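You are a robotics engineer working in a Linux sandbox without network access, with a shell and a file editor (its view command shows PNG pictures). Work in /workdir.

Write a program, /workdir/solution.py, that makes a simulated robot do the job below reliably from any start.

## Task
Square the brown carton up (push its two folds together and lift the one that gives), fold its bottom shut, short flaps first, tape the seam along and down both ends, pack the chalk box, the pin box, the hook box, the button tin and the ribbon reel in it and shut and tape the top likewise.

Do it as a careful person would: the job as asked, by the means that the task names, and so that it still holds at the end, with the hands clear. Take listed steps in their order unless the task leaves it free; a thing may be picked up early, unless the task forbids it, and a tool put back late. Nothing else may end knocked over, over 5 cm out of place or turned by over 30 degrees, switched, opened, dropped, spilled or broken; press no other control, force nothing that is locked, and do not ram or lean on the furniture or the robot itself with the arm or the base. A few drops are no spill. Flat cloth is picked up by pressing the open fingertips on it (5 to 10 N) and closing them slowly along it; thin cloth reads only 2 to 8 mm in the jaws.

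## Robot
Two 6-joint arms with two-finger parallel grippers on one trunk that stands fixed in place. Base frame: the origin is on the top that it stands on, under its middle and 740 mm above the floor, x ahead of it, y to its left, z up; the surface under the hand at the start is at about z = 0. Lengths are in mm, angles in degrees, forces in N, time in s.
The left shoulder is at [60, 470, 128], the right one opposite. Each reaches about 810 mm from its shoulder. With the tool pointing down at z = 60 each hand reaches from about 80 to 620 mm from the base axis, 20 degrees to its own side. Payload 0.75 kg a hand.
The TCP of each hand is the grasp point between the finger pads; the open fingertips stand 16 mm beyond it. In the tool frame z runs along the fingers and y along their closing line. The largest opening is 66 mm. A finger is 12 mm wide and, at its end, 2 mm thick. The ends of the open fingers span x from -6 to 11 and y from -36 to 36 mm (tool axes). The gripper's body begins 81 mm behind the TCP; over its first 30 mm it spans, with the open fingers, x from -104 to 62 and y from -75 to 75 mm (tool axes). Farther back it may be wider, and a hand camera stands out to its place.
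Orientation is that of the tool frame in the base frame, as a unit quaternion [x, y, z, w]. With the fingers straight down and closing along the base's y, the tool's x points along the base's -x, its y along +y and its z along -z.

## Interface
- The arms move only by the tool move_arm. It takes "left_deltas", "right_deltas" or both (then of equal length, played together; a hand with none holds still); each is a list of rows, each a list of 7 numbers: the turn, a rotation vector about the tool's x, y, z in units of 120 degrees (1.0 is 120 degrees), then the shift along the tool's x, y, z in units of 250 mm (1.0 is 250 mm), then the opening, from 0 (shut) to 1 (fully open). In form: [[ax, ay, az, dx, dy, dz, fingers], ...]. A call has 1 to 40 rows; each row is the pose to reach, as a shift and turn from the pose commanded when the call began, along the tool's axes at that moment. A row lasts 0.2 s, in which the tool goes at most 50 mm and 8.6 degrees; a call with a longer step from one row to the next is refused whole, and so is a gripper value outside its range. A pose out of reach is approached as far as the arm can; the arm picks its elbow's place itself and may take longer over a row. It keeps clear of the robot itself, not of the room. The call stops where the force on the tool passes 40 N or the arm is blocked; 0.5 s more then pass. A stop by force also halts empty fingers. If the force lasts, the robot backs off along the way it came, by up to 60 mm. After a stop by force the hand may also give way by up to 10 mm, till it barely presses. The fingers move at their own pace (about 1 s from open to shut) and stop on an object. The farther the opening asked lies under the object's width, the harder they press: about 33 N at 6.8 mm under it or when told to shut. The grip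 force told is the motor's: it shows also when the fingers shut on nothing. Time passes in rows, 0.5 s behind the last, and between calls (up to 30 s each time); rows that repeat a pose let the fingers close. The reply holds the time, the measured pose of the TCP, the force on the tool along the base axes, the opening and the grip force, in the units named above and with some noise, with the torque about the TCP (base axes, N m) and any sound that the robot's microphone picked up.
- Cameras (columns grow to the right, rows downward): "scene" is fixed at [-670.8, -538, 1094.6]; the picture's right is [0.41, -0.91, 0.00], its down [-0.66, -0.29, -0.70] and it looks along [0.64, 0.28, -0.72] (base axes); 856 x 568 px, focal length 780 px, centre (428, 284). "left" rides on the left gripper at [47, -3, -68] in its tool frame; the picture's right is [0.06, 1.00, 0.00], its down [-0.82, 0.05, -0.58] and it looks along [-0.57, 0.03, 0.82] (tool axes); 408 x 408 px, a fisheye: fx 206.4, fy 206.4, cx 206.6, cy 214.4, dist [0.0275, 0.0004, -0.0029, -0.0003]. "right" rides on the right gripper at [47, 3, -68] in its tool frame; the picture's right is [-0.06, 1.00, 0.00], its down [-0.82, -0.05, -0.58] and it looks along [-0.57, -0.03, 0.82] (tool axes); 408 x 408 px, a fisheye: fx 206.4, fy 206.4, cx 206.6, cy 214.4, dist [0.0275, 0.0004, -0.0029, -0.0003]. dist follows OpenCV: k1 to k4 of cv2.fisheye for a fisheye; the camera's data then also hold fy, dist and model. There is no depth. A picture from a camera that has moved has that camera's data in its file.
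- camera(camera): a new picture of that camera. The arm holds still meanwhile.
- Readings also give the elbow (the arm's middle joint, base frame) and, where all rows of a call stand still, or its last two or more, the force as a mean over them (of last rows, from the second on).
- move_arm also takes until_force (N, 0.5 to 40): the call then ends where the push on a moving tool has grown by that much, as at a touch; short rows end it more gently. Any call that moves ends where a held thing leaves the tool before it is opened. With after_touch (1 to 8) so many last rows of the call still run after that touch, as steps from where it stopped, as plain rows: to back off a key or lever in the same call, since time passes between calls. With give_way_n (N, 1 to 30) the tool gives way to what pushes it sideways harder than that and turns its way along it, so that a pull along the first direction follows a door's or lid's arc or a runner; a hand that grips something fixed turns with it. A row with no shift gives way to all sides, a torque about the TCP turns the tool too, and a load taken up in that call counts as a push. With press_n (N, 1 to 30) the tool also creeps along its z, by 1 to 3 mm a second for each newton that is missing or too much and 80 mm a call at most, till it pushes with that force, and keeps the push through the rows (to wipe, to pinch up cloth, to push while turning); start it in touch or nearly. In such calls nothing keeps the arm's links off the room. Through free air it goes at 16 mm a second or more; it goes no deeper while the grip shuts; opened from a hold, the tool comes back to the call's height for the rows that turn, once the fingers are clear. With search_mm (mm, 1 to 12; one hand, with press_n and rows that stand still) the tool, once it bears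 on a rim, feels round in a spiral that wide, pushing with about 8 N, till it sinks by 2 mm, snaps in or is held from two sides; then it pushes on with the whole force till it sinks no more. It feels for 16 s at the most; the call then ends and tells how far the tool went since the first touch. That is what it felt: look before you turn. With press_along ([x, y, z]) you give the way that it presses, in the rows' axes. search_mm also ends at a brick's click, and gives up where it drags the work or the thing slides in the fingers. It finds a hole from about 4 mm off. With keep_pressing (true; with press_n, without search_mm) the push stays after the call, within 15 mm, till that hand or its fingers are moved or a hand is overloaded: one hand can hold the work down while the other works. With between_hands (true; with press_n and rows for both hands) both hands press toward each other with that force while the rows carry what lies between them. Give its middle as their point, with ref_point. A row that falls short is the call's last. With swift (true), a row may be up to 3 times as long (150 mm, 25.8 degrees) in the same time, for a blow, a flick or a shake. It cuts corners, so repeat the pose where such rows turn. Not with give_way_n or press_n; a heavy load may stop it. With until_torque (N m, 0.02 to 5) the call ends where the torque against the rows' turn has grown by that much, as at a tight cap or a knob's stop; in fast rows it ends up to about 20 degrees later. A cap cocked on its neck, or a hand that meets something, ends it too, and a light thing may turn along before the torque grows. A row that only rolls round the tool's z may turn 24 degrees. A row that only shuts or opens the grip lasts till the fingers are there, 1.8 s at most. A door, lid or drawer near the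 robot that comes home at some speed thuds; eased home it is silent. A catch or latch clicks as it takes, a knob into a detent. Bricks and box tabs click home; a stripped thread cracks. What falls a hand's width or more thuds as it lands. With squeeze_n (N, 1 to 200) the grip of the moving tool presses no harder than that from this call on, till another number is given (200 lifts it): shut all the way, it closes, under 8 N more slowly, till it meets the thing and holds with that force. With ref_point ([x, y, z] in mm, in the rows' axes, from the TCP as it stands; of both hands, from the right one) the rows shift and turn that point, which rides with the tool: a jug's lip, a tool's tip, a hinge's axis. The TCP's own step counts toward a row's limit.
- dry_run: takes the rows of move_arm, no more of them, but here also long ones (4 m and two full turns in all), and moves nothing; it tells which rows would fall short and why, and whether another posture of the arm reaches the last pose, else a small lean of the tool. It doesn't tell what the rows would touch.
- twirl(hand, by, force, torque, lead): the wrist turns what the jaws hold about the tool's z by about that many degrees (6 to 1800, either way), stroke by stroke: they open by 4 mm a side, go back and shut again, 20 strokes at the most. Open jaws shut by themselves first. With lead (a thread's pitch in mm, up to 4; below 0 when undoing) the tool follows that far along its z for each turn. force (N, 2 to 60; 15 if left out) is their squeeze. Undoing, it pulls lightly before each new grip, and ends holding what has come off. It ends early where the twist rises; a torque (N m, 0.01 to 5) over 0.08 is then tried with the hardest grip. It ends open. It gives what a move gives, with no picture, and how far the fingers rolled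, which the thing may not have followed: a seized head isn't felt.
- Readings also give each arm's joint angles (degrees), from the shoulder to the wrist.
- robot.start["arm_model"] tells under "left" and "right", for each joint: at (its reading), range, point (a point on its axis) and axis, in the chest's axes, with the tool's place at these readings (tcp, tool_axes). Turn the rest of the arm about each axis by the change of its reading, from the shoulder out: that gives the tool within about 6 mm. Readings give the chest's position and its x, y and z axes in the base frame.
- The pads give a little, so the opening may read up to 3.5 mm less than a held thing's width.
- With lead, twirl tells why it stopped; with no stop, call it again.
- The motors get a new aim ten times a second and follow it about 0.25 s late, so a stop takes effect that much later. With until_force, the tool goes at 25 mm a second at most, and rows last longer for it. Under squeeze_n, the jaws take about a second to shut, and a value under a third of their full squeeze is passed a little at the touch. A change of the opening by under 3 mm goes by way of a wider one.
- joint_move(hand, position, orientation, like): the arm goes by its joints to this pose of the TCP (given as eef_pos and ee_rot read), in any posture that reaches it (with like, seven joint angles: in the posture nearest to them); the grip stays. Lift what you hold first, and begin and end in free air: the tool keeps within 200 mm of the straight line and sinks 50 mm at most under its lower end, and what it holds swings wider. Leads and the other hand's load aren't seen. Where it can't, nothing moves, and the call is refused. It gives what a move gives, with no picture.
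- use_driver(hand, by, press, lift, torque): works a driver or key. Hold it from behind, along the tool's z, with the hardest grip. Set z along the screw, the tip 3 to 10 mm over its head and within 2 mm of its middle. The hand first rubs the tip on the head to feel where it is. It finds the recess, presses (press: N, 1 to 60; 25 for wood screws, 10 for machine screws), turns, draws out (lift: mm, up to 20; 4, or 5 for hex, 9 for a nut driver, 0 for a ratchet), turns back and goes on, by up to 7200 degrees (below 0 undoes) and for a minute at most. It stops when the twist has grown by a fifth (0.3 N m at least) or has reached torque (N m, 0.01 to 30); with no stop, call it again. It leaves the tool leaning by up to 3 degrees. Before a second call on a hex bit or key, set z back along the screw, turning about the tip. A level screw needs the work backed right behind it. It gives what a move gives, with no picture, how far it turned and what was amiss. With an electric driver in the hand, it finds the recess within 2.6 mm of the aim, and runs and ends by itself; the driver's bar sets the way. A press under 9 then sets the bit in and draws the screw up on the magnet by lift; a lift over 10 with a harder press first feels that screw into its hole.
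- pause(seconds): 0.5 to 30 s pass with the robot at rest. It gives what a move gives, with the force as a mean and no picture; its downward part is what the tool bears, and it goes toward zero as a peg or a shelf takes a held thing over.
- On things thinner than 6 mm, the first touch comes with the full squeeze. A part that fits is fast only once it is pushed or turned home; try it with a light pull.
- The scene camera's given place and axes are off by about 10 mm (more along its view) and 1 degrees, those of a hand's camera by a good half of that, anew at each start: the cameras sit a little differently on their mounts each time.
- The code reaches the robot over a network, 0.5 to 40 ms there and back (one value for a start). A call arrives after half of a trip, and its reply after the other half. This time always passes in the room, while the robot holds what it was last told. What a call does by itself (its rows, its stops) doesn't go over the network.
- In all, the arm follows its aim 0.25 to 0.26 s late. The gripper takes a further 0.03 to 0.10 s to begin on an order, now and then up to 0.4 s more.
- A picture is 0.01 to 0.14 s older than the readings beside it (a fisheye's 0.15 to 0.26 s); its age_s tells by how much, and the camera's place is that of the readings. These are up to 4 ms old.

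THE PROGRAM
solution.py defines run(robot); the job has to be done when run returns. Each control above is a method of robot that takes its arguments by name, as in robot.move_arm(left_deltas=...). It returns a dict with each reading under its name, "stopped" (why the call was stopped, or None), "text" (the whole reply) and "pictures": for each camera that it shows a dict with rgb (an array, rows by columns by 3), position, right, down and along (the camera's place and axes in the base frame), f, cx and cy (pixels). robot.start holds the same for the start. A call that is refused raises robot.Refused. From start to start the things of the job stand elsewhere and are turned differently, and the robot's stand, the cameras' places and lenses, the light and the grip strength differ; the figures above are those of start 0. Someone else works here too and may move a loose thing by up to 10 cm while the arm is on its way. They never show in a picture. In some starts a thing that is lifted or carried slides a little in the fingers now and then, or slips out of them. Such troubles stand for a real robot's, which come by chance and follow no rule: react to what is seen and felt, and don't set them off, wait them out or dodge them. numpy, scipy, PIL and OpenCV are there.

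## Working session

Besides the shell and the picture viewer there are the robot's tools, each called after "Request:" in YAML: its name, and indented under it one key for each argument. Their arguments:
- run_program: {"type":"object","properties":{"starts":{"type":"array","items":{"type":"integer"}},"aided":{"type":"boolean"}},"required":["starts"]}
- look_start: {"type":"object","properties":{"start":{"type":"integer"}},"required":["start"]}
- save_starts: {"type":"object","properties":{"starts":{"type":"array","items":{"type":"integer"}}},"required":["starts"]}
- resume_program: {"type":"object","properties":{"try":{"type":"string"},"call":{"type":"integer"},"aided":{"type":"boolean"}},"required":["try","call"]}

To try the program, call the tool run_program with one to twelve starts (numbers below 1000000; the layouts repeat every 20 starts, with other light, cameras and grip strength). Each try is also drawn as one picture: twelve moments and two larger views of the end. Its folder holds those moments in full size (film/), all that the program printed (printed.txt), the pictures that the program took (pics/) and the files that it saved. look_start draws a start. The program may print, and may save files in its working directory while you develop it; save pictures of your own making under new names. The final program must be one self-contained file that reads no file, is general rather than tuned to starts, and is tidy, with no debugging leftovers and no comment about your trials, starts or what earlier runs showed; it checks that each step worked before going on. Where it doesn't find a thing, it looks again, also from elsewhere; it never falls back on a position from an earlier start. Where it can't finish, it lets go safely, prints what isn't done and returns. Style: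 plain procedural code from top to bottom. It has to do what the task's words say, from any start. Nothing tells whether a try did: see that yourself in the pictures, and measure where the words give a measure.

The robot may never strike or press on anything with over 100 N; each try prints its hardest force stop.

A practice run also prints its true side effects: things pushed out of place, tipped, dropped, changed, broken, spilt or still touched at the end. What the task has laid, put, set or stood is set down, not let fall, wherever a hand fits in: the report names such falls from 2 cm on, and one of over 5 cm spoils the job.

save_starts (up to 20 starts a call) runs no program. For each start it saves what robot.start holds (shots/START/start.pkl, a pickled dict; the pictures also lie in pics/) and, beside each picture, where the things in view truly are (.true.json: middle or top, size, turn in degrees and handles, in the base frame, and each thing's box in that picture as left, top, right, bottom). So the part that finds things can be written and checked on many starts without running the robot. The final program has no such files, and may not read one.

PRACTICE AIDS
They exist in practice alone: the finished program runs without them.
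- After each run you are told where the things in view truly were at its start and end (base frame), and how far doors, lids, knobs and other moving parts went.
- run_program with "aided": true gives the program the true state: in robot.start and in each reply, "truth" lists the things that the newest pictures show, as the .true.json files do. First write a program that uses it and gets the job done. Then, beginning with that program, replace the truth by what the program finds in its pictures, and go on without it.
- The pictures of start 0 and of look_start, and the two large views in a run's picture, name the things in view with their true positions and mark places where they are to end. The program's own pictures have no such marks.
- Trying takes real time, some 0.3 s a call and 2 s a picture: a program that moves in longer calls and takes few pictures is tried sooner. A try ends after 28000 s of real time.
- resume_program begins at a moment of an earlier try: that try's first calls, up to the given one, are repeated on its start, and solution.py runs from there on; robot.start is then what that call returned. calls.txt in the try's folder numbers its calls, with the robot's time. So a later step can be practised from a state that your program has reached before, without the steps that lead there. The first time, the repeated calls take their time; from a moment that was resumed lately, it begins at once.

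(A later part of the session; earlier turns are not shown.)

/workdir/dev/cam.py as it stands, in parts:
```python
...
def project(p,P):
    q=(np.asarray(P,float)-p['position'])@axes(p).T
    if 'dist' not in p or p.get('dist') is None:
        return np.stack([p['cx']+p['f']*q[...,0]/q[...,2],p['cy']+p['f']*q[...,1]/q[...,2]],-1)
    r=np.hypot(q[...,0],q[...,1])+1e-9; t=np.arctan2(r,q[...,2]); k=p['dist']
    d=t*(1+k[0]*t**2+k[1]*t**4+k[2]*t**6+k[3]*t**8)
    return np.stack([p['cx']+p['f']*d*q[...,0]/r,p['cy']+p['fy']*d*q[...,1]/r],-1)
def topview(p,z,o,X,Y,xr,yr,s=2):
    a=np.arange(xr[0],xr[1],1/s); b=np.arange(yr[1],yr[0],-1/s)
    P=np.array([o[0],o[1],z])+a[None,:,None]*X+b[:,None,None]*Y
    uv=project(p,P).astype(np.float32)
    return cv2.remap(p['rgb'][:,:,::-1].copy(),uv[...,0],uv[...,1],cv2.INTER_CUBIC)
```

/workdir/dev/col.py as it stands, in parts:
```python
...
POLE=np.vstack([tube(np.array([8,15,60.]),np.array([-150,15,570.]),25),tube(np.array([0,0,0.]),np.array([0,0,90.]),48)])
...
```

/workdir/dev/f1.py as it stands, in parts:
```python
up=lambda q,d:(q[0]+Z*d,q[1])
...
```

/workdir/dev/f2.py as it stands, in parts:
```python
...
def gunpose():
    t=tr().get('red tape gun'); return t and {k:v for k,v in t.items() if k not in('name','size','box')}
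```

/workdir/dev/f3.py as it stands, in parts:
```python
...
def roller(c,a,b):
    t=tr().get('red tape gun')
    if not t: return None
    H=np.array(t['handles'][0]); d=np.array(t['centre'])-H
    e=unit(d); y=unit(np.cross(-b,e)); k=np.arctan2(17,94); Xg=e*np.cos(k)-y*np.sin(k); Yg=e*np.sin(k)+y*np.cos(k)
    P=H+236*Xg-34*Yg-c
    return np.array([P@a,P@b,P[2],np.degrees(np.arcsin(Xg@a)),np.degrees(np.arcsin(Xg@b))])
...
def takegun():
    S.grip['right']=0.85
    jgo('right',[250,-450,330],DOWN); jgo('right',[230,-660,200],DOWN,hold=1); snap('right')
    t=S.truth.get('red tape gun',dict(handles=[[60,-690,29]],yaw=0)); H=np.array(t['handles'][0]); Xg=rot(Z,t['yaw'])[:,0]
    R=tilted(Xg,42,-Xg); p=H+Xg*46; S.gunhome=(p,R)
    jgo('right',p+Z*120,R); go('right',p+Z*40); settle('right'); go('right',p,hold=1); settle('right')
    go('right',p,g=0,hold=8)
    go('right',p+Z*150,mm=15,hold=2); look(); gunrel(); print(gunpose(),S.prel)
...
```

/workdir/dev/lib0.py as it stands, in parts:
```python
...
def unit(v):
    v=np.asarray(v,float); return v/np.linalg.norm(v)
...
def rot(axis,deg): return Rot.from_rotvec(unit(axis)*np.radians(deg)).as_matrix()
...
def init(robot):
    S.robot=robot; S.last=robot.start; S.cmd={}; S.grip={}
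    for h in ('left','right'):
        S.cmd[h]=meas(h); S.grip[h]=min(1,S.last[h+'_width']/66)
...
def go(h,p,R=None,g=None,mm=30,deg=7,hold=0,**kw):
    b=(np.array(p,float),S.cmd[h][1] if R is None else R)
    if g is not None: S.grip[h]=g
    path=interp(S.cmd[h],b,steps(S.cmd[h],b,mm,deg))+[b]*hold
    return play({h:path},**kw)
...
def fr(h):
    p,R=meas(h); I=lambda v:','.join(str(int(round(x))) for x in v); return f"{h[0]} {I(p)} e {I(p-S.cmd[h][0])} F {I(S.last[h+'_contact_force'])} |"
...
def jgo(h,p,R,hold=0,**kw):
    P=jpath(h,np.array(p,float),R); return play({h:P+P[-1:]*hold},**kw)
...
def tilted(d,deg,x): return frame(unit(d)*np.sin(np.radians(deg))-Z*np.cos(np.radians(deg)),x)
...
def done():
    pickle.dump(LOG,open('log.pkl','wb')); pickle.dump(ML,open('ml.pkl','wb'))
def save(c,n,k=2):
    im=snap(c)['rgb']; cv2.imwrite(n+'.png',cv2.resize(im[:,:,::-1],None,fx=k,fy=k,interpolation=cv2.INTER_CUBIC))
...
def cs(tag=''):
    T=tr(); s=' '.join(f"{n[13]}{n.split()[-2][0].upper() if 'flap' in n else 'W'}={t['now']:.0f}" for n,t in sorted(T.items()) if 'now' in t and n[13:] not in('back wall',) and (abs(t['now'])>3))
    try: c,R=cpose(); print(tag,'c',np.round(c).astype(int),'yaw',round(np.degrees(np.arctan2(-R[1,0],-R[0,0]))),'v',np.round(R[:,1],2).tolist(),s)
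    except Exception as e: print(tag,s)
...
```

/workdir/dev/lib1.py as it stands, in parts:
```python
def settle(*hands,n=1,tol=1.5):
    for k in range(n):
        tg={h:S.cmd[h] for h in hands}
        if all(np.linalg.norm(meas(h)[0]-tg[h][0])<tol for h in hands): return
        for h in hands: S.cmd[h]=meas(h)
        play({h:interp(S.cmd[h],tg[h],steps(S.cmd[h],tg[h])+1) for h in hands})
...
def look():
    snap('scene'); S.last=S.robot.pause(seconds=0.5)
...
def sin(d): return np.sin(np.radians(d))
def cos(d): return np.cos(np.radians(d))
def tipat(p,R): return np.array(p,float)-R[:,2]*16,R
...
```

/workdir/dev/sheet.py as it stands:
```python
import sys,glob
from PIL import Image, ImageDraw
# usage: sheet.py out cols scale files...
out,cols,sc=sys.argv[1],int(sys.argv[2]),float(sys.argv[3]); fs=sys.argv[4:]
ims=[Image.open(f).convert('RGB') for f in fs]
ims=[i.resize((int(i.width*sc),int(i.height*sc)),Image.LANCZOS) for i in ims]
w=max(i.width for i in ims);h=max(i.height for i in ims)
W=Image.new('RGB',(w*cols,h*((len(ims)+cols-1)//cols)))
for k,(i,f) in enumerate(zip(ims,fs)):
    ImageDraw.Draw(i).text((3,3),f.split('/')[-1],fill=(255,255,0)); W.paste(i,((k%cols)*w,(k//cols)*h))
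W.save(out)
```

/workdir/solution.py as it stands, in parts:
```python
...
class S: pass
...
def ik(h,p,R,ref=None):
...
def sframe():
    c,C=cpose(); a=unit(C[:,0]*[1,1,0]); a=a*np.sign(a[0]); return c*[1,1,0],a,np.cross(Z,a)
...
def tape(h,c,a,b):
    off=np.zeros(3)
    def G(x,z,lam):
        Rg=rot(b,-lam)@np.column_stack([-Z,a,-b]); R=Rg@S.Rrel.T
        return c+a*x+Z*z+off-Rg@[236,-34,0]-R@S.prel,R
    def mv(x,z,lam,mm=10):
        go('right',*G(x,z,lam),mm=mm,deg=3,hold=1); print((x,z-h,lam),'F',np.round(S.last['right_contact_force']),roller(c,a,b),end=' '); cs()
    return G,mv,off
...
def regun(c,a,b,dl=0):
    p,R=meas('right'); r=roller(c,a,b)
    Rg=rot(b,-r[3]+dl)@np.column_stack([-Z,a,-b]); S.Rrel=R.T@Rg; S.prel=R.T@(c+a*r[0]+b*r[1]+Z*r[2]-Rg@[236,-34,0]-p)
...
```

View /workdir/start0/pics/000_scene.png

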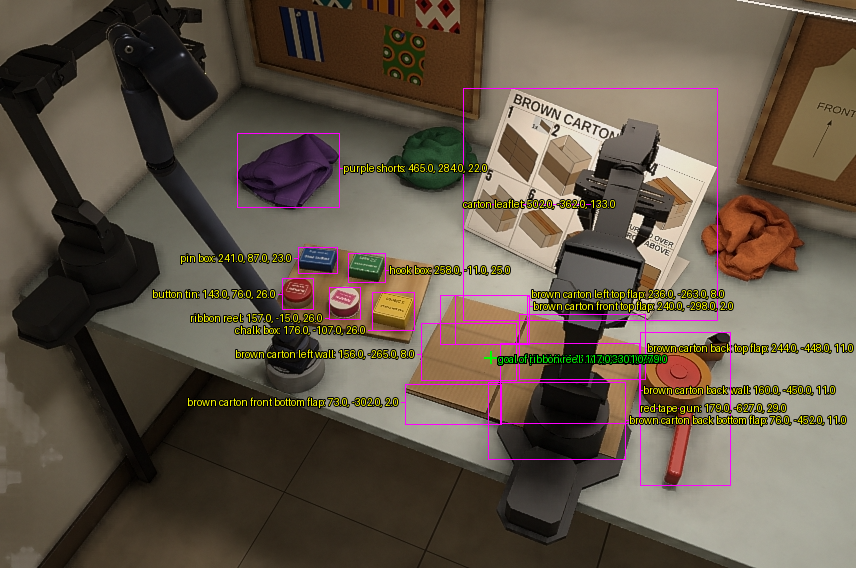

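View /workdir/runs/039_start11/film.png

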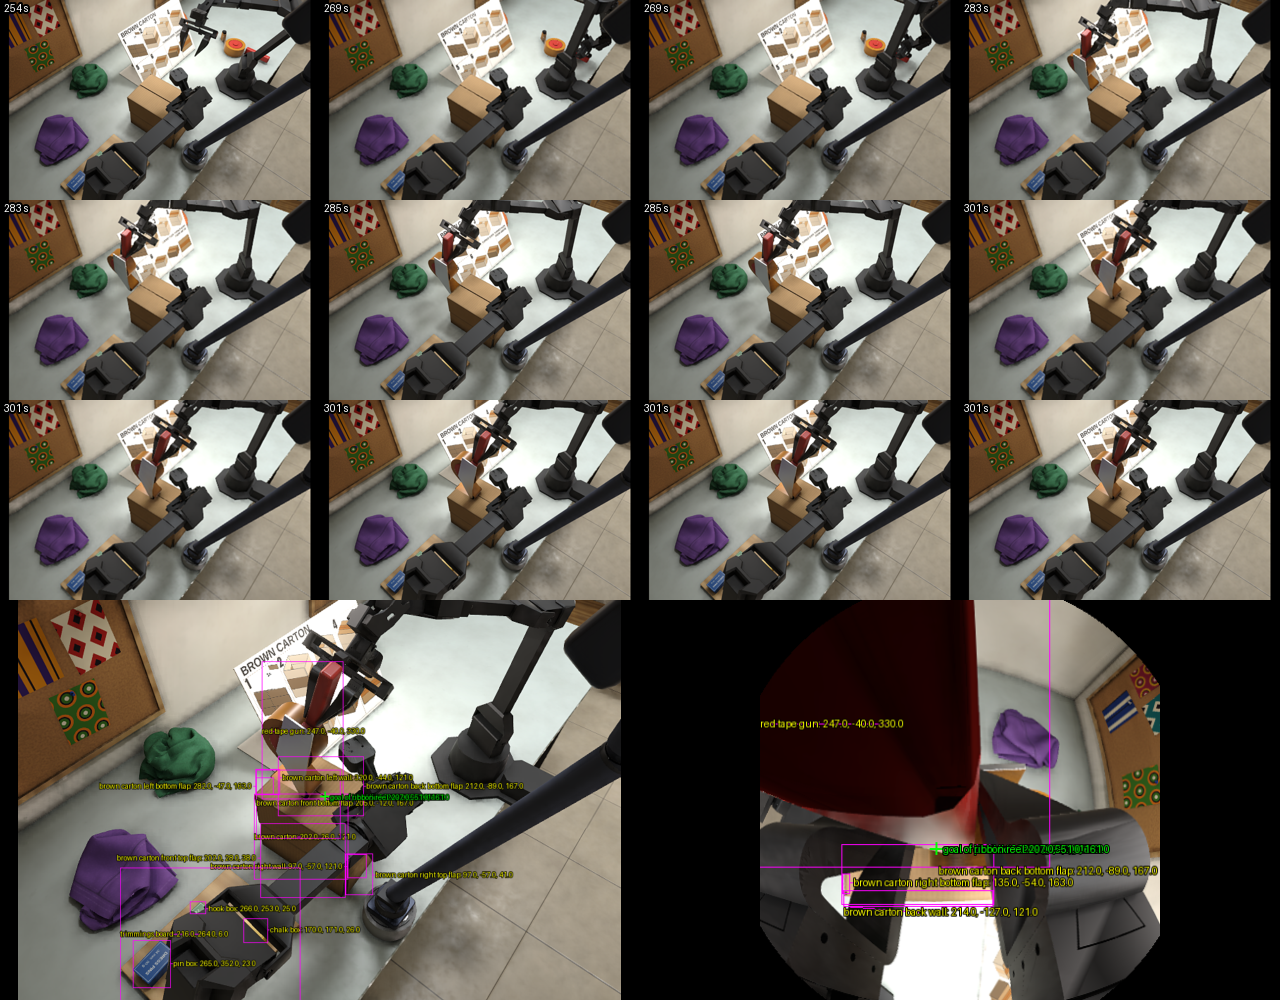

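```bash
cd /workdir && cat > /tmp/t.py <<'E'
import sys,pickle; sys.path.insert(0,'/workdir/dev')
src=open('/workdir/solution.py').read()
exec(src)
from col import armpts,POLE,dist
ml=pickle.load(open('/workdir/runs/039_start11/ml.pkl','rb'))
S.last=ml[-1]['read']
c,a,b=sframe(); h=170
regun(c,a,b); print(c,a,S.prel, S.Rrel.round(2))
G,mv,off=tape(h,c,a,b)
for x,z,l in ((120,-50,10),(50,12,10),(0,12,20),(-50,12,28),(-100,12,36),(-115,12,40),(-125,10,40),(-112,0,42),(-90,-10,42),(-75,-20,42),(-70,-35,42),(-70,-48,42),(-70,-48,30),(-70,-48,12),(-170,-48,12)):
    p,R=G(x,h+z,l); q=ik('right',p,R); print(x,z,l,p,q)
E
python3 /tmp/t.py
```

```text
[208.2 -50.4   0. ] [ 1.   0.1 -0. ] [ 27.5  -4.4 -30.5] [[-0.7  0.1 -0.7]
 [ 0.1  1.   0. ]
 [ 0.7 -0.1 -0.7]]
120 -50 10 [327.8 -38.9 317.9] [ 46.9   5.9  77.8  34.2  62.1 124.7]
50 12 10 [258.  -43.5 379.9] [ 54.9  -1.2  74.6  26.8  67.  138. ]
0 12 20 [173.8 -49.  376.9] [ 72.  -12.1  87.9   7.7  55.8 150.8]
-50 12 28 [ 97.2 -54.  370.3] [ 91.3 -16.4  94.5 -16.9  53.2 172. ]
-100 12 36 [ 21.7 -59.  359.9] [ 110.7  -14.9   96.7  -39.6   59.2 -167.7]
-115 12 40 [ -5.4 -60.8 353.4] [ 117.3  -12.9   97.   -47.    62.7 -161.8]
-125 10 40 [-15.4 -61.4 351.4] [ 119.1  -12.1   96.7  -47.9   63.7 -160.2]
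-112 0 42 [ -8.3 -61.  337.9] [ 118.5  -12.6  100.3  -50.3   61.7 -158.7]
-90 -10 42 [ 13.6 -59.5 327.9] [ 114.5  -14.2  103.7  -49.6   57.5 -160.1]
-75 -20 42 [ 28.6 -58.5 317.9] [ 111.6  -15.2  106.5  -49.3   54.1 -160.7]
-70 -35 42 [ 33.6 -58.2 302.9] [ 110.7  -15.3  109.5  -50.5   51.5 -158.7]
-70 -48 42 [ 33.6 -58.2 289.9] [ 110.7  -15.1  111.8  -52.1   49.9 -156.2]
-70 -48 30 [ 70.7 -55.8 308. ] [  97.9  -17.6  107.8  -28.9   44.4 -173.8]
-70 -48 12 [131.3 -51.8 319.8] [ 76.6 -15.2 101.2  10.9  47.4 156.5]
-170 -48 12 [ 31.6 -58.3 319.8] [  97.6  -17.4  103.2  -10.2   47.4 -174.9]
```

```bash
cd /workdir && cat dev/e18.py dev/e19.py && sed -n 120,132p runs/036_start11/calls.txt | cut -c1-150 && ls runs/005_start11 runs/005_start11/pics | head -40 && nproc && free -g
```

```text
def run(robot):
    init(robot); takegun(); c,a,b=sframe(); h=170
    G,mv,off=tape(h,c,a,b)
    go('right',S.cmd['right'][0]+Z*120)
    p,R=G(100,150,10); p=p+[-30,-230,0]
    jgo('right',p,R); go('right',*G(170,h+10,10)); go('right',*G(160,h-50,10),hold=1); settle('right'); look()
    r=roller(c,a,b); print(r); off-=a*(r[0]-160)+b*r[1]+Z*(r[2]-h+50)
    mv(140,h-50,10); mv(128,h-50,10); mv(116,h-50,10); mv(116,h-25,10); mv(116,h,10); save('scene','s1',1)
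    mv(112,h+5,10); mv(90,h+3,10); mv(50,h+3,10); mv(10,h+3,10); save('scene','s2',1); save('left','l2')
    done()
def run(robot):
    init(robot)
    for tl,gp,dz in ((30,50,0),(30,50,-8),(45,50,0),(15,50,-4),(30,50,7)):
        jgo('right',[230,-660,200],DOWN,hold=1); snap('right')
        t=S.truth['red tape gun']; H=np.array(t['handles'][0]); Rg=rot(Z,t['yaw']); Xg=Rg[:,0]
        R=tilted(Xg,tl,-Xg); p=H+Xg*gp+Z*dz
        jgo('right',p+Z*120,R); go('right',p+Z*40); settle('right'); go('right',p,hold=1); settle('right')
        go('right',p,g=0,hold=8); s=f"{tl,gp,dz} w{S.last['right_width']} gf{S.last['right_grip_force']} "
        go('right',p+Z*120,mm=15,hold=2); t=tr()['red tape gun']; s+=f"tilt {t['tilt']} "
        S.last=robot.pause(seconds=5); t=tr()['red tape gun']; d=np.array(t['handles'][0])-meas('right')[0]
        print(s,t['tilt'],d,S.last['right_ft_torque'],S.last['right_mean force'])
        go('right',p,mm=10,hold=2); go('right',p,g=1,hold=5); go('right',p+Z*120)
    done()
120 247.8 s move_arm
121 249.0 s move_arm
122 250.1 s move_arm
123 251.3 s move_arm
124 252.6 s move_arm
125 252.6 s camera
126 253.7 s pause
127 253.7 s camera
128 253.8 s camera
129 257.9 s move_arm
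130 260.0 s move_arm
131 260.1 s camera
132 262.0 s move_arm
runs/005_start11:
calls.txt
film
film.png
log.pkl
pics
printed.txt
solution.py

runs/005_start11/pics:
000_left.json
000_left.png
000_right.json
000_right.png
000_scene.json
000_scene.png
002_left.json
002_left.png
003_right.json
003_right.png
005_right.json
005_right.png
006_scene.json
006_scene.png
2
               total        used        free      shared  buff/cache   available
Mem:               3           0           3           0           0           3
Swap:              0           0           0
```

```bash
cd /workdir
sed -i 's/R=tilted(Xg,42,-Xg); p=H+Xg\*46/R=tilted(Xg,39,Xg); p=H+Xg*46/' dev/f3.py
cat > dev/e22.py <<'E'
def run(robot):
    init(robot); takegun(); c,a,b=sframe(); h=170
    G,mv,off=tape(h,c,a,b)
    go('right',S.cmd['right'][0]+Z*120)
    p,R=G(100,150,10); p=p+[-30,-230,0]
    jgo('right',p,R); go('right',*G(165,h+30,5)); go('right',*G(155,h-50,5),hold=1); settle('right'); look()
    r=roller(c,a,b); print(r,gunpose()); regun(c,a,b); save('left','l0'); save('right','r0')
    for x,z,l in ((140,-50,5),(100,-50,5),(80,-50,5),(85,-25,5),(90,-5,5),(95,3,8),(80,-10,10),(40,-15,10),(0,-15,10)): mv(x,h+z,l)
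    save('left','l1')
    R=tilted(-b,48,b); q=tipat(c+a*-10+b*54+Z*(h+3),R)
    go('left',S.cmd['left'][0]+Z*50,mm=15); cs('off')
    S.grip['left']=1; go('left',S.cmd['left'][0]+b*90); go('left',*up(q,40)); go('left',*up(q,15)); settle('left'); go('left',*up(q,-22),mm=8,hold=1); print(fr('left'))
    for x,z,l in ((-50,-15,22),(-100,-15,32),(-125,-15,36),(-140,-12,38),(-125,-8,40),(-100,-12,42),(-80,-22,42),(-72,-35,42),(-72,-50,42)): mv(x,h+z,l)
    save('scene','s1',1); save('left','l2')
    for l in (36,30,24,18,12): mv(-72,h-50,l)
    save('scene','s2',1)
    mv(-120,h-50,12); mv(-170,h-50,12); save('scene','s3',1)
    done()
E
cat dev/lib0.py dev/lib1.py dev/f1.py dev/f2.py dev/f3.py dev/e22.py > solution.py; python3 - <<'E'
import pickle
ml=pickle.load(open('/workdir/runs/038_start11/ml.pkl','rb')); print(len(ml), [list(m['read'].get('truth',[{}])[0].keys())[:1] for m in ml[:1]])
E
python3 dev/fake.py runs/038_start11 0 2>&1 | tail -20
```

```text
22 [['name']]
Traceback (most recent call last):
  File "/workdir/dev/fake.py", line 38, in <module>
    f=Fake(read); g['run'](f); print('calls',f.n)
                  ~~~~~~~~^^^
  File "/workdir/solution.py", line 266, in run
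    init(robot); takegun(); c,a,b=sframe(); h=170
                 ~~~~~~~^^
  File "/workdir/solution.py", line 261, in takegun
    go('right',p+Z*150,mm=15,hold=2); look(); gunrel(); print(gunpose(),S.prel)
                                              ~~~~~~^^
  File "/workdir/solution.py", line 237, in gunrel
    t=tr()['red tape gun']; Rg=rot(Z,t['yaw'])@rot(Y,t['tilt']); p,R=meas('right')
      ~~~~^^^^^^^^^^^^^^^^
KeyError: 'red tape gun'
```

Request:
resume_program:
  try: "runs/036_start11"
  call: 128
  aided: true

```text
start 11: the program ran to its end; ended at 337 s after 56 calls; force stops 0; side effects: pk goods was pushed out of place; carton front bottom is still touched; tape gun is still touched; picture: runs/040_start11/film.png
truly, at the start (base frame, mm): brown carton middle [138.0, -253.0, 2.0], turned -92.0 degrees; chalk box middle [188.0, 60.0, 26.0], turned 87.0 degrees; brown carton inside top [99.0, -251.0, 79.0], turned -92.0 degrees; pin box middle [282.0, 242.0, 23.0], turned 95.0 degrees; hook box middle [284.0, 142.0, 25.0], turned 91.0 degrees; button tin middle [184.0, 246.0, 26.0], turned 91.0 degrees; ribbon reel middle [184.0, 154.0, 26.0], turned 81.0 degrees; carton leaflet middle [470.0, -345.0, 133.0], turned -90.0 degrees; trimmings board middle [234.0, 153.0, 6.0], turned 91.0 degrees; brown carton front top flap middle [222.0, -256.0, 2.0], turned to 0.0 degrees (shut 90.0, open 0.0); brown carton left top flap middle [220.0, -221.0, 8.0], turned to 0.0 degrees (shut 90.0, open 0.0); brown carton back top flap middle [216.0, -406.0, 11.0], turned to 0.0 degrees (shut 90.0, open 0.0); brown carton left wall middle [140.0, -217.0, 8.0], turned to 2.0 degrees (shut 90.0, open 0.0); brown carton back wall middle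 [132.0, -402.0, 11.0], turned to 178.0 degrees (shut 90.0, open 0.0); green t-shirt middle [633.0, 4.0, 29.0]; purple shorts middle [465.0, 284.0, 22.0]
truly, at the end (base frame, mm): brown carton middle [202.0, 21.0, 121.0], turned 178.0 degrees; chalk box middle [170.0, 171.0, 26.0], turned 87.0 degrees; brown carton inside top [200.0, -56.0, 161.0], turned 178.0 degrees; pin box middle [265.0, 352.0, 23.0], turned 94.0 degrees; hook box middle [266.0, 253.0, 25.0], turned 90.0 degrees; button tin middle [167.0, 357.0, 26.0], turned 91.0 degrees; ribbon reel middle [166.0, 265.0, 26.0], turned 81.0 degrees; brown carton front bottom flap middle [201.0, -18.0, 167.0], turned to 90.3 degrees (shut 90.0, open 0.0); red tape gun middle [50.0, -65.0, 279.0], turned -5.0 degrees; brown carton right bottom flap middle [127.0, -54.0, 163.0], turned to 90.4 degrees (shut 90.0, open 0.0); brown carton left bottom flap middle [275.0, -59.0, 163.0], turned to 90.2 degrees (shut 90.0, open 0.0); brown carton back bottom flap middle [201.0, -95.0, 168.0], turned to 88.7 degrees (shut 90.0, open 0.0); brown carton right wall middle [89.0, -53.0, 121.0], turned to 90.9 degrees (shut 90.0, open 0.0); brown carton left wall middle [313.0, -59.0, 121.0], turned to 90.9 degrees (shut 90.0, open 0.0); brown carton front top flap middle [202.0, 20.0, 38.0], turned to 0.1 degrees (shut 90.0, open 0.0); brown carton right top flap middle [89.0, -53.0, 42.0], turned to -0.0 degrees (shut 90.0, open 0.0)
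truly, parts that move: brown carton front top flap turns from 90 (shut) to 0 (open) degrees: 0 at the start, -4.1 to 2.2 on the way, 0.1 at the end; brown carton left top flap turns from 90 (shut) to 0 (open) degrees: 0 at the start, 0 to 0 on the way, -0 at the end; brown carton back top flap turns from 90 (shut) to 0 (open) degrees: 0 at the start, 0 to 5.1 on the way, 4.4 at the end; brown carton left wall turns from 90 (shut) to 0 (open) degrees: 2 at the start, 2 to 91.6 on the way, 90.9 at the end; brown carton back wall turns from 90 (shut) to 0 (open) degrees: 178 at the start, 88.4 to 178 on the way, 89.1 at the end; brown carton right bottom flap turns from 90 (shut) to 0 (open) degrees: 90.7 at the start, 90.4 to 103.4 on the way, 90.4 at the end; brown carton right wall turns from 90 (shut) to 0 (open) degrees: 91.6 at the start, 90.9 to 91.6 on the way, 90.9 at the end; brown carton front bottom flap turns from 90 (shut) to 0 (open) degrees: 90.3 at the start, 90.3 to 90.4 on the way, 90.3 at the end

(-50, -15, 22) F [1. 3. 4.] [-16.7   2.7 180.3  34.    0.2]  c [200 -57 121] yaw -2 v [-0.0, 0.0, -1.0] bB=89 fB=90 lB=90 lW=91 rB=90 rW=91
  note: heard: rip, rip
(-100, -15, 32) F [0. 0. 1.] [-87.3   2.7 180.5  39.1   1.1]  c [200 -57 121] yaw -2 v [-0.0, 0.0, -1.0] bB=89 fB=90 lB=90 lW=91 rB=90 rW=91
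  note: heard: rip
(-125, -15, 36) F [ 1. -1.  0.] [-107.6    4.3  181.6   44.3    2.1]  c [200 -57 121] yaw -2 v [-0.0, 0.0, -1.0] bB=89 fB=90 lB=90 lW=91 rB=90 rW=91
(-140, -12, 38) F [ 1. -3. -6.] [-151.5   -4.7  158.7   37.8   -0. ]  c [200 -57 121] yaw -2 v [-0.0, -0.0, -1.0] bB=89 fB=90 lB=90 lW=91 rB=90 rW=91
(-125, -8, 40) F [-1.  2. -3.] [-142.7   -3.2  162.4   39.1   -0. ]  c [200 -57 121] yaw -2 v [-0.0, -0.0, -1.0] bB=89 fB=90 lB=90 lW=91 rB=90 rW=91
(-100, -12, 42) F [-6.  3. -2.] [-135.6   -0.7  147.6   38.2   -0. ]  c [200 -57 122] yaw -2 v [-0.0, -0.0, -1.0] bB=89 fB=90 lB=90 lW=91 rB=90 rW=91
  note: heard: snap
(-80, -22, 42) F [-9.  3.  2.] [-135.9   -5.1  140.    34.3   -1.6]  c [200 -58 121] yaw -1 v [-0.0, -0.0, -1.0] bB=89 fB=90 lB=90 lW=91 rB=90 rW=91
  note: heard: rip, snap
(-72, -35, 42) F [-11.   3.  11.] [-135.1   -7.9  140.    34.2   -2.8]  c [200 -58 121] yaw -1 v [-0.0, -0.0, -1.0] bB=89 fB=90 lB=90 lW=91 rB=91 rW=91
(-72, -50, 42) F [-14.   4.  20.] [-134.4   -6.9  139.8   34.6   -2.8]  c [201 -58 121] yaw -1 v [-0.0, -0.0, -1.0] bB=89 fB=90 lB=90 lW=91 rB=95 rW=91
(-72, -50, 36) F [-13.  -2.  17.] [-134.5   -5.8  141.4   30.4   -2. ]  c [201 -57 121] yaw -1 v [-0.0, 0.0, -1.0] bB=89 fB=90 lB=90 lW=91 rB=100 rW=91
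  note: heard: rip, snap
(-72, -50, 30) F [-10.  -1.  17.] [-136.7   -2.7  142.7   22.3   -0.9]  c [201 -54 121] yaw -1 v [-0.0, 0.0, -1.0] bB=89 fB=90 lB=90 lW=91 rB=103 rW=91
(-72, -50, 24) F [-8. -1. 17.] [-138.6   -2.3  146.1   14.7   -1.1]  c [201 -54 121] yaw -1 v [-0.0, -0.0, -1.0] bB=89 fB=90 lB=90 lW=91 rB=103 rW=91
(-72, -50, 18) F [-7. -1. 11.] [-142.    -5.1  149.7    7.3   -1.8]  c [201 -54 121] yaw -1 v [-0.0, -0.0, -1.0] bB=89 fB=90 lB=90 lW=91 rB=103 rW=91
(-72, -50, 12) F [-8. -0. 10.] [-142.6   -7.   152.6    1.1   -2.6]  c [201 -56 121] yaw -1 v [-0.0, -0.0, -1.0] bB=89 fB=90 lB=90 lW=91 rB=103 rW=91
(-120, -50, 12) F [-2.  0. 12.] [-142.1   -4.6  148.7    9.3   -1.3]  c [201 -56 121] yaw -1 v [-0.0, 0.0, -1.0] bB=89 fB=90 lB=90 lW=91 rB=102 rW=91
(-170, -50, 12) F [ 0.  0. -3.] [-180.2   -6.9  129.1   11.9   -1.5]  c [201 -56 121] yaw -1 v [-0.0, -0.0, -1.0] bB=89 fB=90 lB=90 lW=91 rB=90 rW=91
```

```bash
cd /workdir && head -22 runs/040_start11/printed.txt | cut -c1-200; cd runs/040_start11; python3 ../../dev/sheet.py ../../dev/a.png 3 0.6 l0.png r0.png l1.png l2.png s1.png s3.png
```

```text
{'centre': [159.0, -680.0, 158.0], 'yaw': 3.0, 'tilt': 15, 'foot_top_z': [88.0, 229.0], 'handles': [[70.0, -702.0, 183.0]]} [-23.7   2.5 -36.6]
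  note: right hand out of reach, approached as far as the arm can: row 9 (row 9: the arm is stretched; short by 24.0 mm and 1.0 degrees)
[160.2  -6.4 112.7   6.8  -1.8] {'centre': [403.0, -39.0, 260.0], 'yaw': -14.0, 'tilt': 88, 'foot_top_z': [99.0, 421.0], 'handles': [[375.0, -38.0, 351.0]]}
(140, -50, 5) F [ 2.  1. -5.] [139.2  -2.3 116.1   5.   -2.2]  c [209 -50 121] yaw 4 v [-0.0, 0.0, -1.0] bB=88 fB=90 fT=-3 lB=90 rB=91 rW=92
  note: heard: rip
(100, -50, 5) F [ 7.  5. -2.] [125.4  -6.5 123.7   9.3  -1.3]  c [209 -50 121] yaw 4 v [0.0, 0.0, -1.0] bB=88 fB=90 fT=-3 lB=90 rB=91 rW=92
(80, -50, 5) F [10.  3. -1.] [127.6  -8.1 123.1  14.7  -1.1]  c [209 -50 121] yaw 4 v [-0.0, 0.0, -1.0] bB=88 fB=90 fT=-3 lB=90 rB=91 rW=92
  note: heard: rip
(85, -25, 5) F [ 2. -3. -8.] [124.6  -8.5 157.1  14.7  -0.5]  c [208 -50 122] yaw 4 v [0.0, 0.0, -1.0] bB=88 fB=90 fT=-3 lB=90 rB=91 rW=92
(90, -5, 5) F [-2. -4. -7.] [118.2  -6.1 177.5  13.4  -0.4]  c [209 -50 121] yaw 4 v [-0.0, 0.0, -1.0] bB=88 fB=90 fT=-3 lB=90 rB=91 rW=92
(95, 3, 8) F [ 4.  1. -2.] [116.5  -5.7 177.8  13.8  -1.6]  c [209 -50 121] yaw 4 v [-0.0, 0.0, -1.0] bB=88 fB=90 fT=-3 lB=90 rB=91 rW=92
  note: heard: rip
(80, -10, 10) F [8. 3. 1.] [120.4  -7.  171.6  18.8  -0.7]  c [209 -50 121] yaw 4 v [-0.0, 0.0, -1.0] bB=88 fB=90 fT=-3 lB=90 rB=91 rW=92
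(40, -15, 10) F [9. 4. 2.] [108.7  -6.4 175.1  25.3  -0.5]  c [202 -57 121] yaw 0 v [-0.0, 0.0, -1.0] bB=88 fB=90 lB=90 rB=91 rW=91
  note: heard: rip
(0, -15, 10) F [2. 3. 7.] [ 42.2  -2.3 179.6  23.1  -1. ]  c [200 -58 121] yaw -1 v [-0.0, 0.0, -1.0] bB=89 fB=90 lB=90 rB=91 rW=91
off c [200 -57 121] yaw -1 v [-0.0, 0.0, -1.0] bB=89 fB=90 lB=90 rB=91 rW=91
l 198,9,183 e 4,-5,21 F 1,0,15 |
  note: heard: rip, rip
(-50, -15, 22) F [1. 3. 4.] [-16.7   2.7 180.3  34.    0.2]  c [200 -57 121] yaw -2 v [-0.0, 0.0, -1.0] bB=89 fB=90 lB=90 lW=91 rB=90 rW=91
  note: heard: rip, rip
(-100, -15, 32) F [0. 0. 1.] [-87.3   2.7 180.5  39.1   1.1]  c [200 -57 121] yaw -2 v [-0.0, 0.0, -1.0] bB=89 fB=90 lB=90 lW=91 rB=90 rW=91
```

View /workdir/dev/a.png

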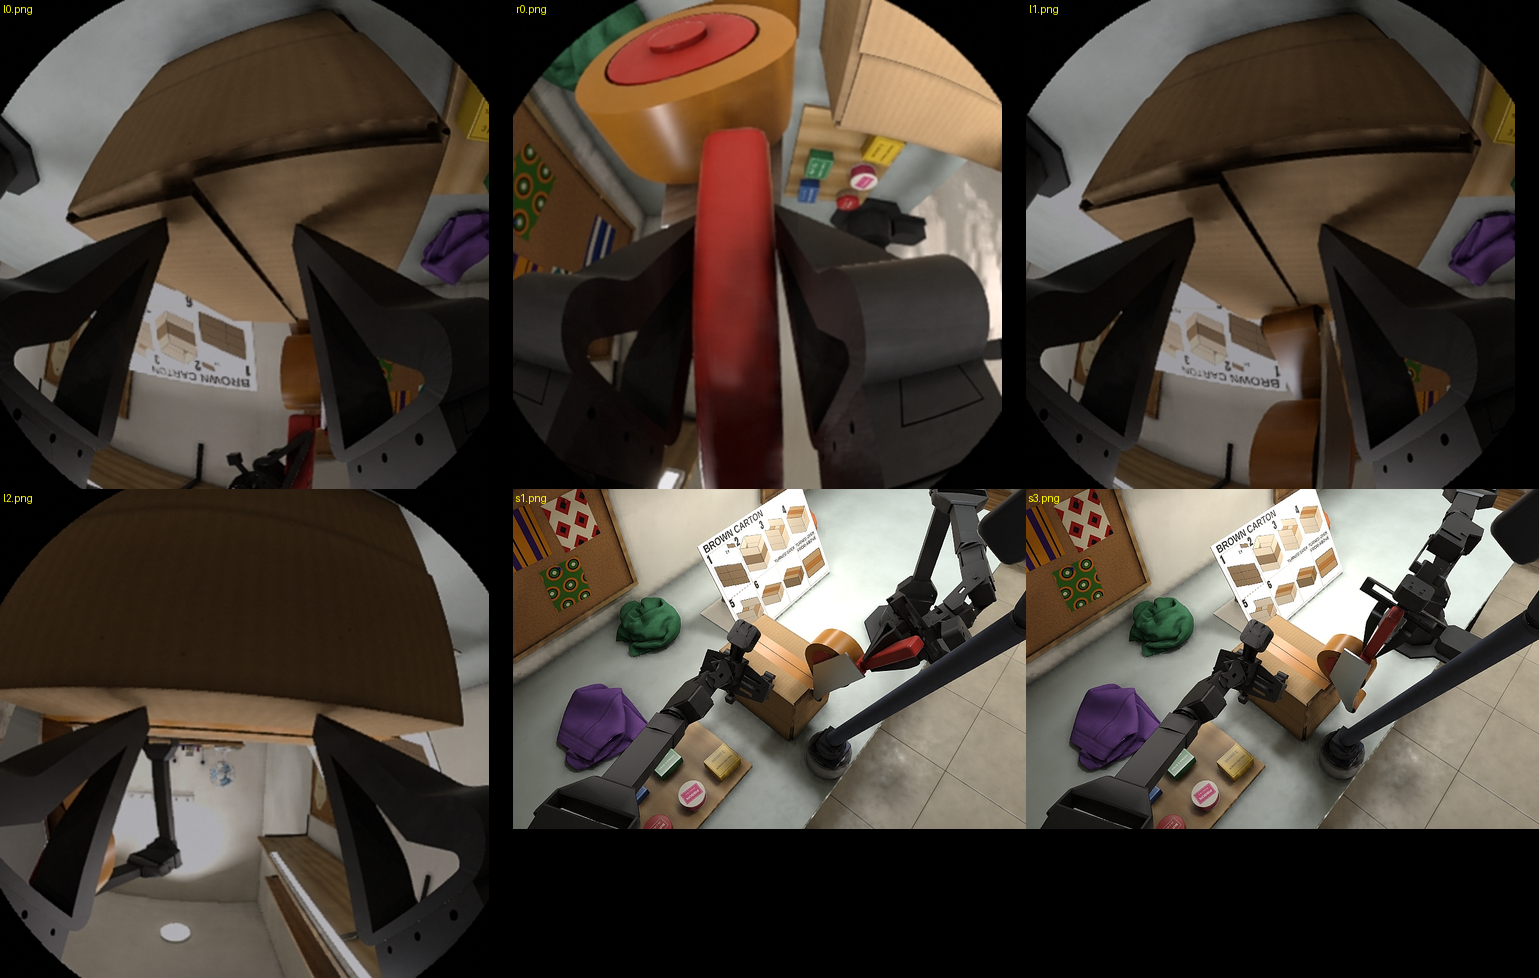

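```bash
cd /workdir/runs/040_start11 && python3 - <<'E'
import cv2,numpy as np
a=cv2.imread('s1.png'); b=cv2.imread('s2.png'); c=cv2.imread('s3.png')
o=np.hstack([cv2.resize(i[190:440,370:620],None,fx=2.2,fy=2.2,interpolation=cv2.INTER_CUBIC) for i in (a,b,c)])
cv2.imwrite('/workdir/dev/a.png',o)
E
tail -5 calls.txt
```

```text
180 332.9 s move_arm
181 332.9 s camera
182 334.8 s move_arm
183 336.7 s move_arm
184 336.7 s camera
```

View /workdir/dev/a.png

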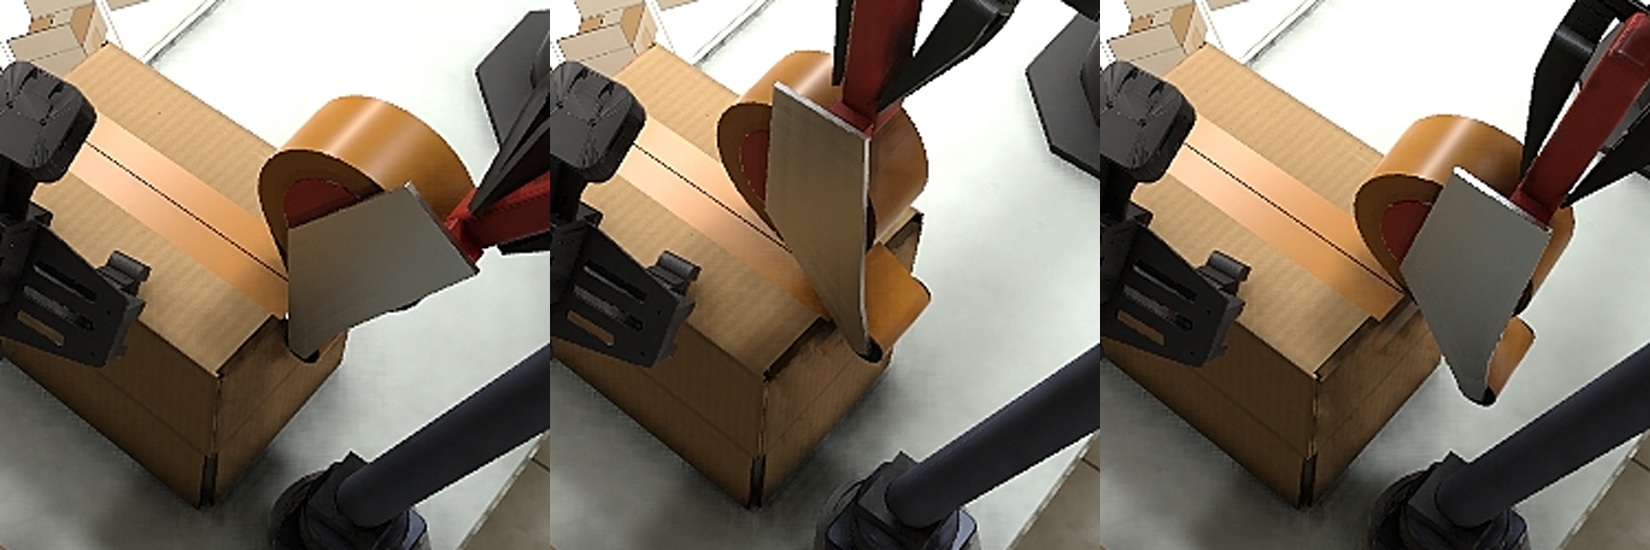

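```bash
cd /workdir && cat dev/cam.py && cat > /tmp/t.py <<'E'
import sys,pickle,glob; sys.path.insert(0,'/workdir/dev')
from lib0 import *
from cam import *
out=[]
for f in sorted(glob.glob('/workdir/runs/*/log.pkl')):
    try: L=pickle.load(open(f,'rb'))
    except Exception as e: continue
    for i,e in enumerate(L):
        if not e.get('truth') or e['cam']=='scene': continue
        t=[t for t in e['truth'] if t['name']=='red tape gun']
        if not t or t[0].get('tilt',0)>3: continue
        t=t[0]; H=np.array(t['handles'][0]); P=H+rot(Z,t['yaw'])@[230,-20,0]
        d=P-np.array(e['pic']['position']); out.append((np.linalg.norm(d),np.degrees(np.arccos(unit(d)@e['pic']['along'])),np.degrees(np.arccos(-unit(d)[2])),f,i))
for o in sorted(out)[:12]: print(np.round(o[:3]),o[3:])
E
python3 /tmp/t.py
```

```text
import numpy as np, cv2
def axes(p): return np.array([p['right'],p['down'],p['along']],float)
def project(p,P):
    q=(np.asarray(P,float)-p['position'])@axes(p).T
    if 'dist' not in p or p.get('dist') is None:
        return np.stack([p['cx']+p['f']*q[...,0]/q[...,2],p['cy']+p['f']*q[...,1]/q[...,2]],-1)
    r=np.hypot(q[...,0],q[...,1])+1e-9; t=np.arctan2(r,q[...,2]); k=p['dist']
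    d=t*(1+k[0]*t**2+k[1]*t**4+k[2]*t**6+k[3]*t**8)
    return np.stack([p['cx']+p['f']*d*q[...,0]/r,p['cy']+p['fy']*d*q[...,1]/r],-1)
def topview(p,z,o,X,Y,xr,yr,s=2):
    a=np.arange(xr[0],xr[1],1/s); b=np.arange(yr[1],yr[0],-1/s)
    P=np.array([o[0],o[1],z])+a[None,:,None]*X+b[:,None,None]*Y
    uv=project(p,P).astype(np.float32)
    return cv2.remap(p['rgb'][:,:,::-1].copy(),uv[...,0],uv[...,1],cv2.INTER_CUBIC)
[124.  17.  18.] ('/workdir/runs/027_start11/log.pkl', 1)
[235.  24.  25.] ('/workdir/runs/027_start11/log.pkl', 2)
[253.  25.  79.] ('/workdir/runs/027_start11/log.pkl', 4)
[260.  11.  26.] ('/workdir/runs/037_start11/log.pkl', 4)
[263.  11.  28.] ('/workdir/runs/037_start11/log.pkl', 3)
[265.  13.  28.] ('/workdir/runs/037_start11/log.pkl', 1)
[265.  12.  28.] ('/workdir/runs/037_start11/log.pkl', 2)
[269.  16.  28.] ('/workdir/runs/027_start11/log.pkl', 0)
[269.  16.  28.] ('/workdir/runs/037_start11/log.pkl', 0)
[269.  16.  29.] ('/workdir/runs/036_start11/log.pkl', 4)
[272.  17.  29.] ('/workdir/runs/038_start11/log.pkl', 0)
[272.  17.  29.] ('/workdir/runs/040_start11/log.pkl', 0)
```

```bash
cd /workdir && cat > /tmp/t.py <<'E'
import sys,pickle,glob; sys.path.insert(0,'/workdir/dev')
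from lib0 import *
from cam import *
L=pickle.load(open('/workdir/runs/027_start11/log.pkl','rb'))
ims=[]
for i in (1,2):
    e=L[i]; t=[t for t in e['truth'] if t['name']=='red tape gun'][0]; H=np.array(t['handles'][0]); R=rot(Z,t['yaw'])
    im=topview(e['pic'],53,H,R[:,0],R[:,1],(50,280),(-90,100),3.4)
    for x in range(60,280,20): cv2.putText(im,str(x),(int((x-50)*3.4)-8,12),0,0.4,(0,0,255)); cv2.line(im,(int((x-50)*3.4),14),(int((x-50)*3.4),22),(0,0,255))
    for y in range(-80,100,20): cv2.putText(im,str(y),(0,int((100-y)*3.4)+4),0,0.4,(0,0,255))
    ims.append(im)
print(t)
cv2.imwrite('/workdir/dev/a.png',np.hstack(ims))
E
python3 /tmp/t.py
```

```text
{'name': 'red tape gun', 'centre': [160.0, -685.0, 29.0], 'size': [307.0, 125.0, 58.0], 'yaw': 0.0, 'tilt': 0, 'foot_top_z': [0.0, 58.0], 'handles': [[66.0, -702.0, 29.0]]}
```

View /workdir/dev/a.png

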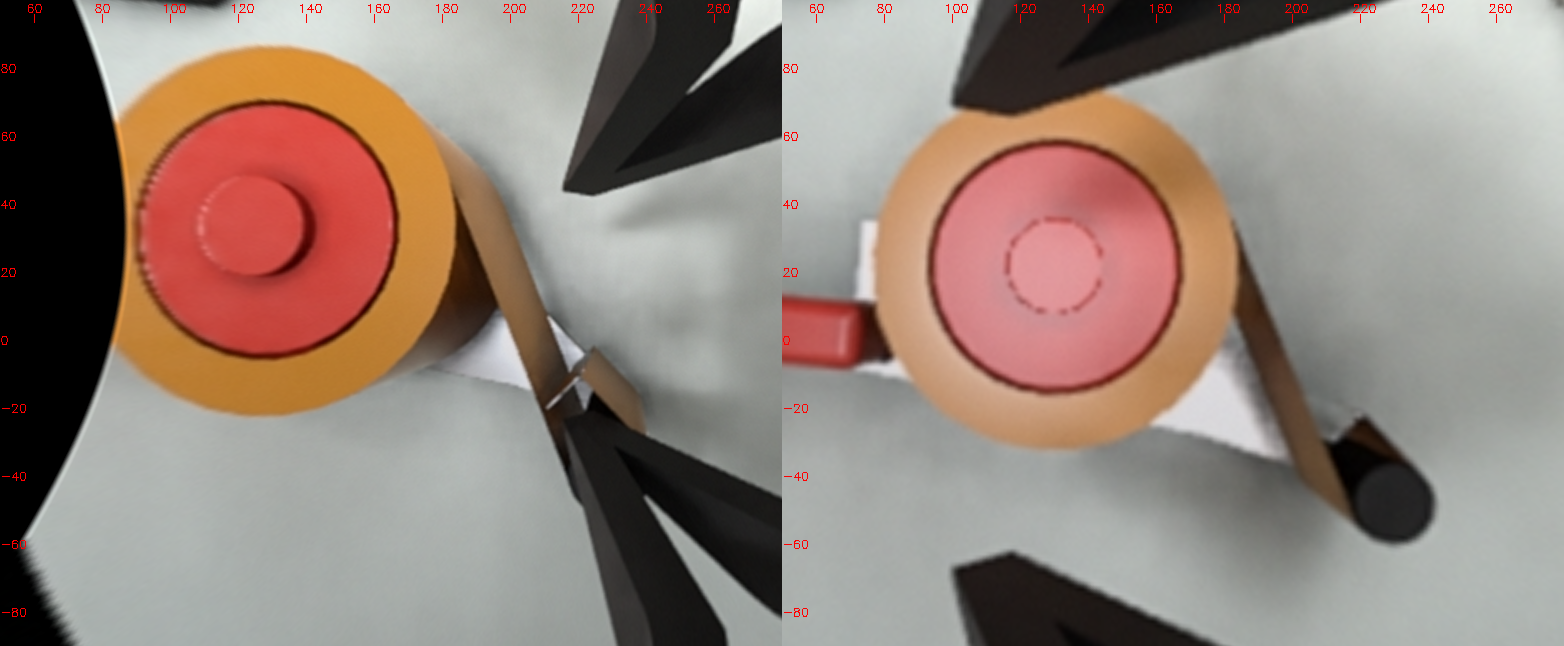

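```bash
cd /workdir && cat > /tmp/t.py <<'E'
import sys,pickle,glob; sys.path.insert(0,'/workdir/dev')
from lib0 import *
from cam import *
L=pickle.load(open('/workdir/runs/040_start11/log.pkl','rb'))
ims=[]
a=rot(Z,4)[:,0]; b=np.cross(Z,a)
for e in L[-3:]+L[-4:-3]:
    if e['cam']!='scene': continue
    t=[t for t in e['truth'] if t['name']=='red tape gun'][0]; H=np.array(t['handles'][0]); d=np.array(t['centre'])-H
    ee=unit(d); y=unit(np.cross(-b,ee)); k=np.arctan2(17,94); Xg=ee*np.cos(k)-y*np.sin(k); Yg=ee*np.sin(k)+y*np.cos(k)
    s=2.4
    A=np.arange(40,260,1/s); B=np.arange(100,-90,-1/s)
    P=H+b*28+A[None,:,None]*Xg+B[:,None,None]*Yg
    uv=project(e['pic'],P).astype(np.float32); im=cv2.remap(e['pic']['rgb'][:,:,::-1].copy(),uv[...,0],uv[...,1],cv2.INTER_CUBIC)
    for x in range(60,260,20): cv2.putText(im,str(x),(int((x-40)*s)-8,12),0,0.4,(0,0,255))
    for y in range(-80,100,20): cv2.putText(im,str(y),(0,int((100-y)*s)+4),0,0.4,(0,0,255))
    cv2.circle(im,(int((236-40)*s),int(134*s)),int(11.5*s),(0,255,0)); cv2.circle(im,(int((131-40)*s),int((100-26.5)*s)),int(53*s),(0,255,0))
    ims.append(im)
cv2.imwrite('/workdir/dev/a.png',np.hstack(ims[:3]))
E
python3 /tmp/t.py
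```

```text
(no output)
```

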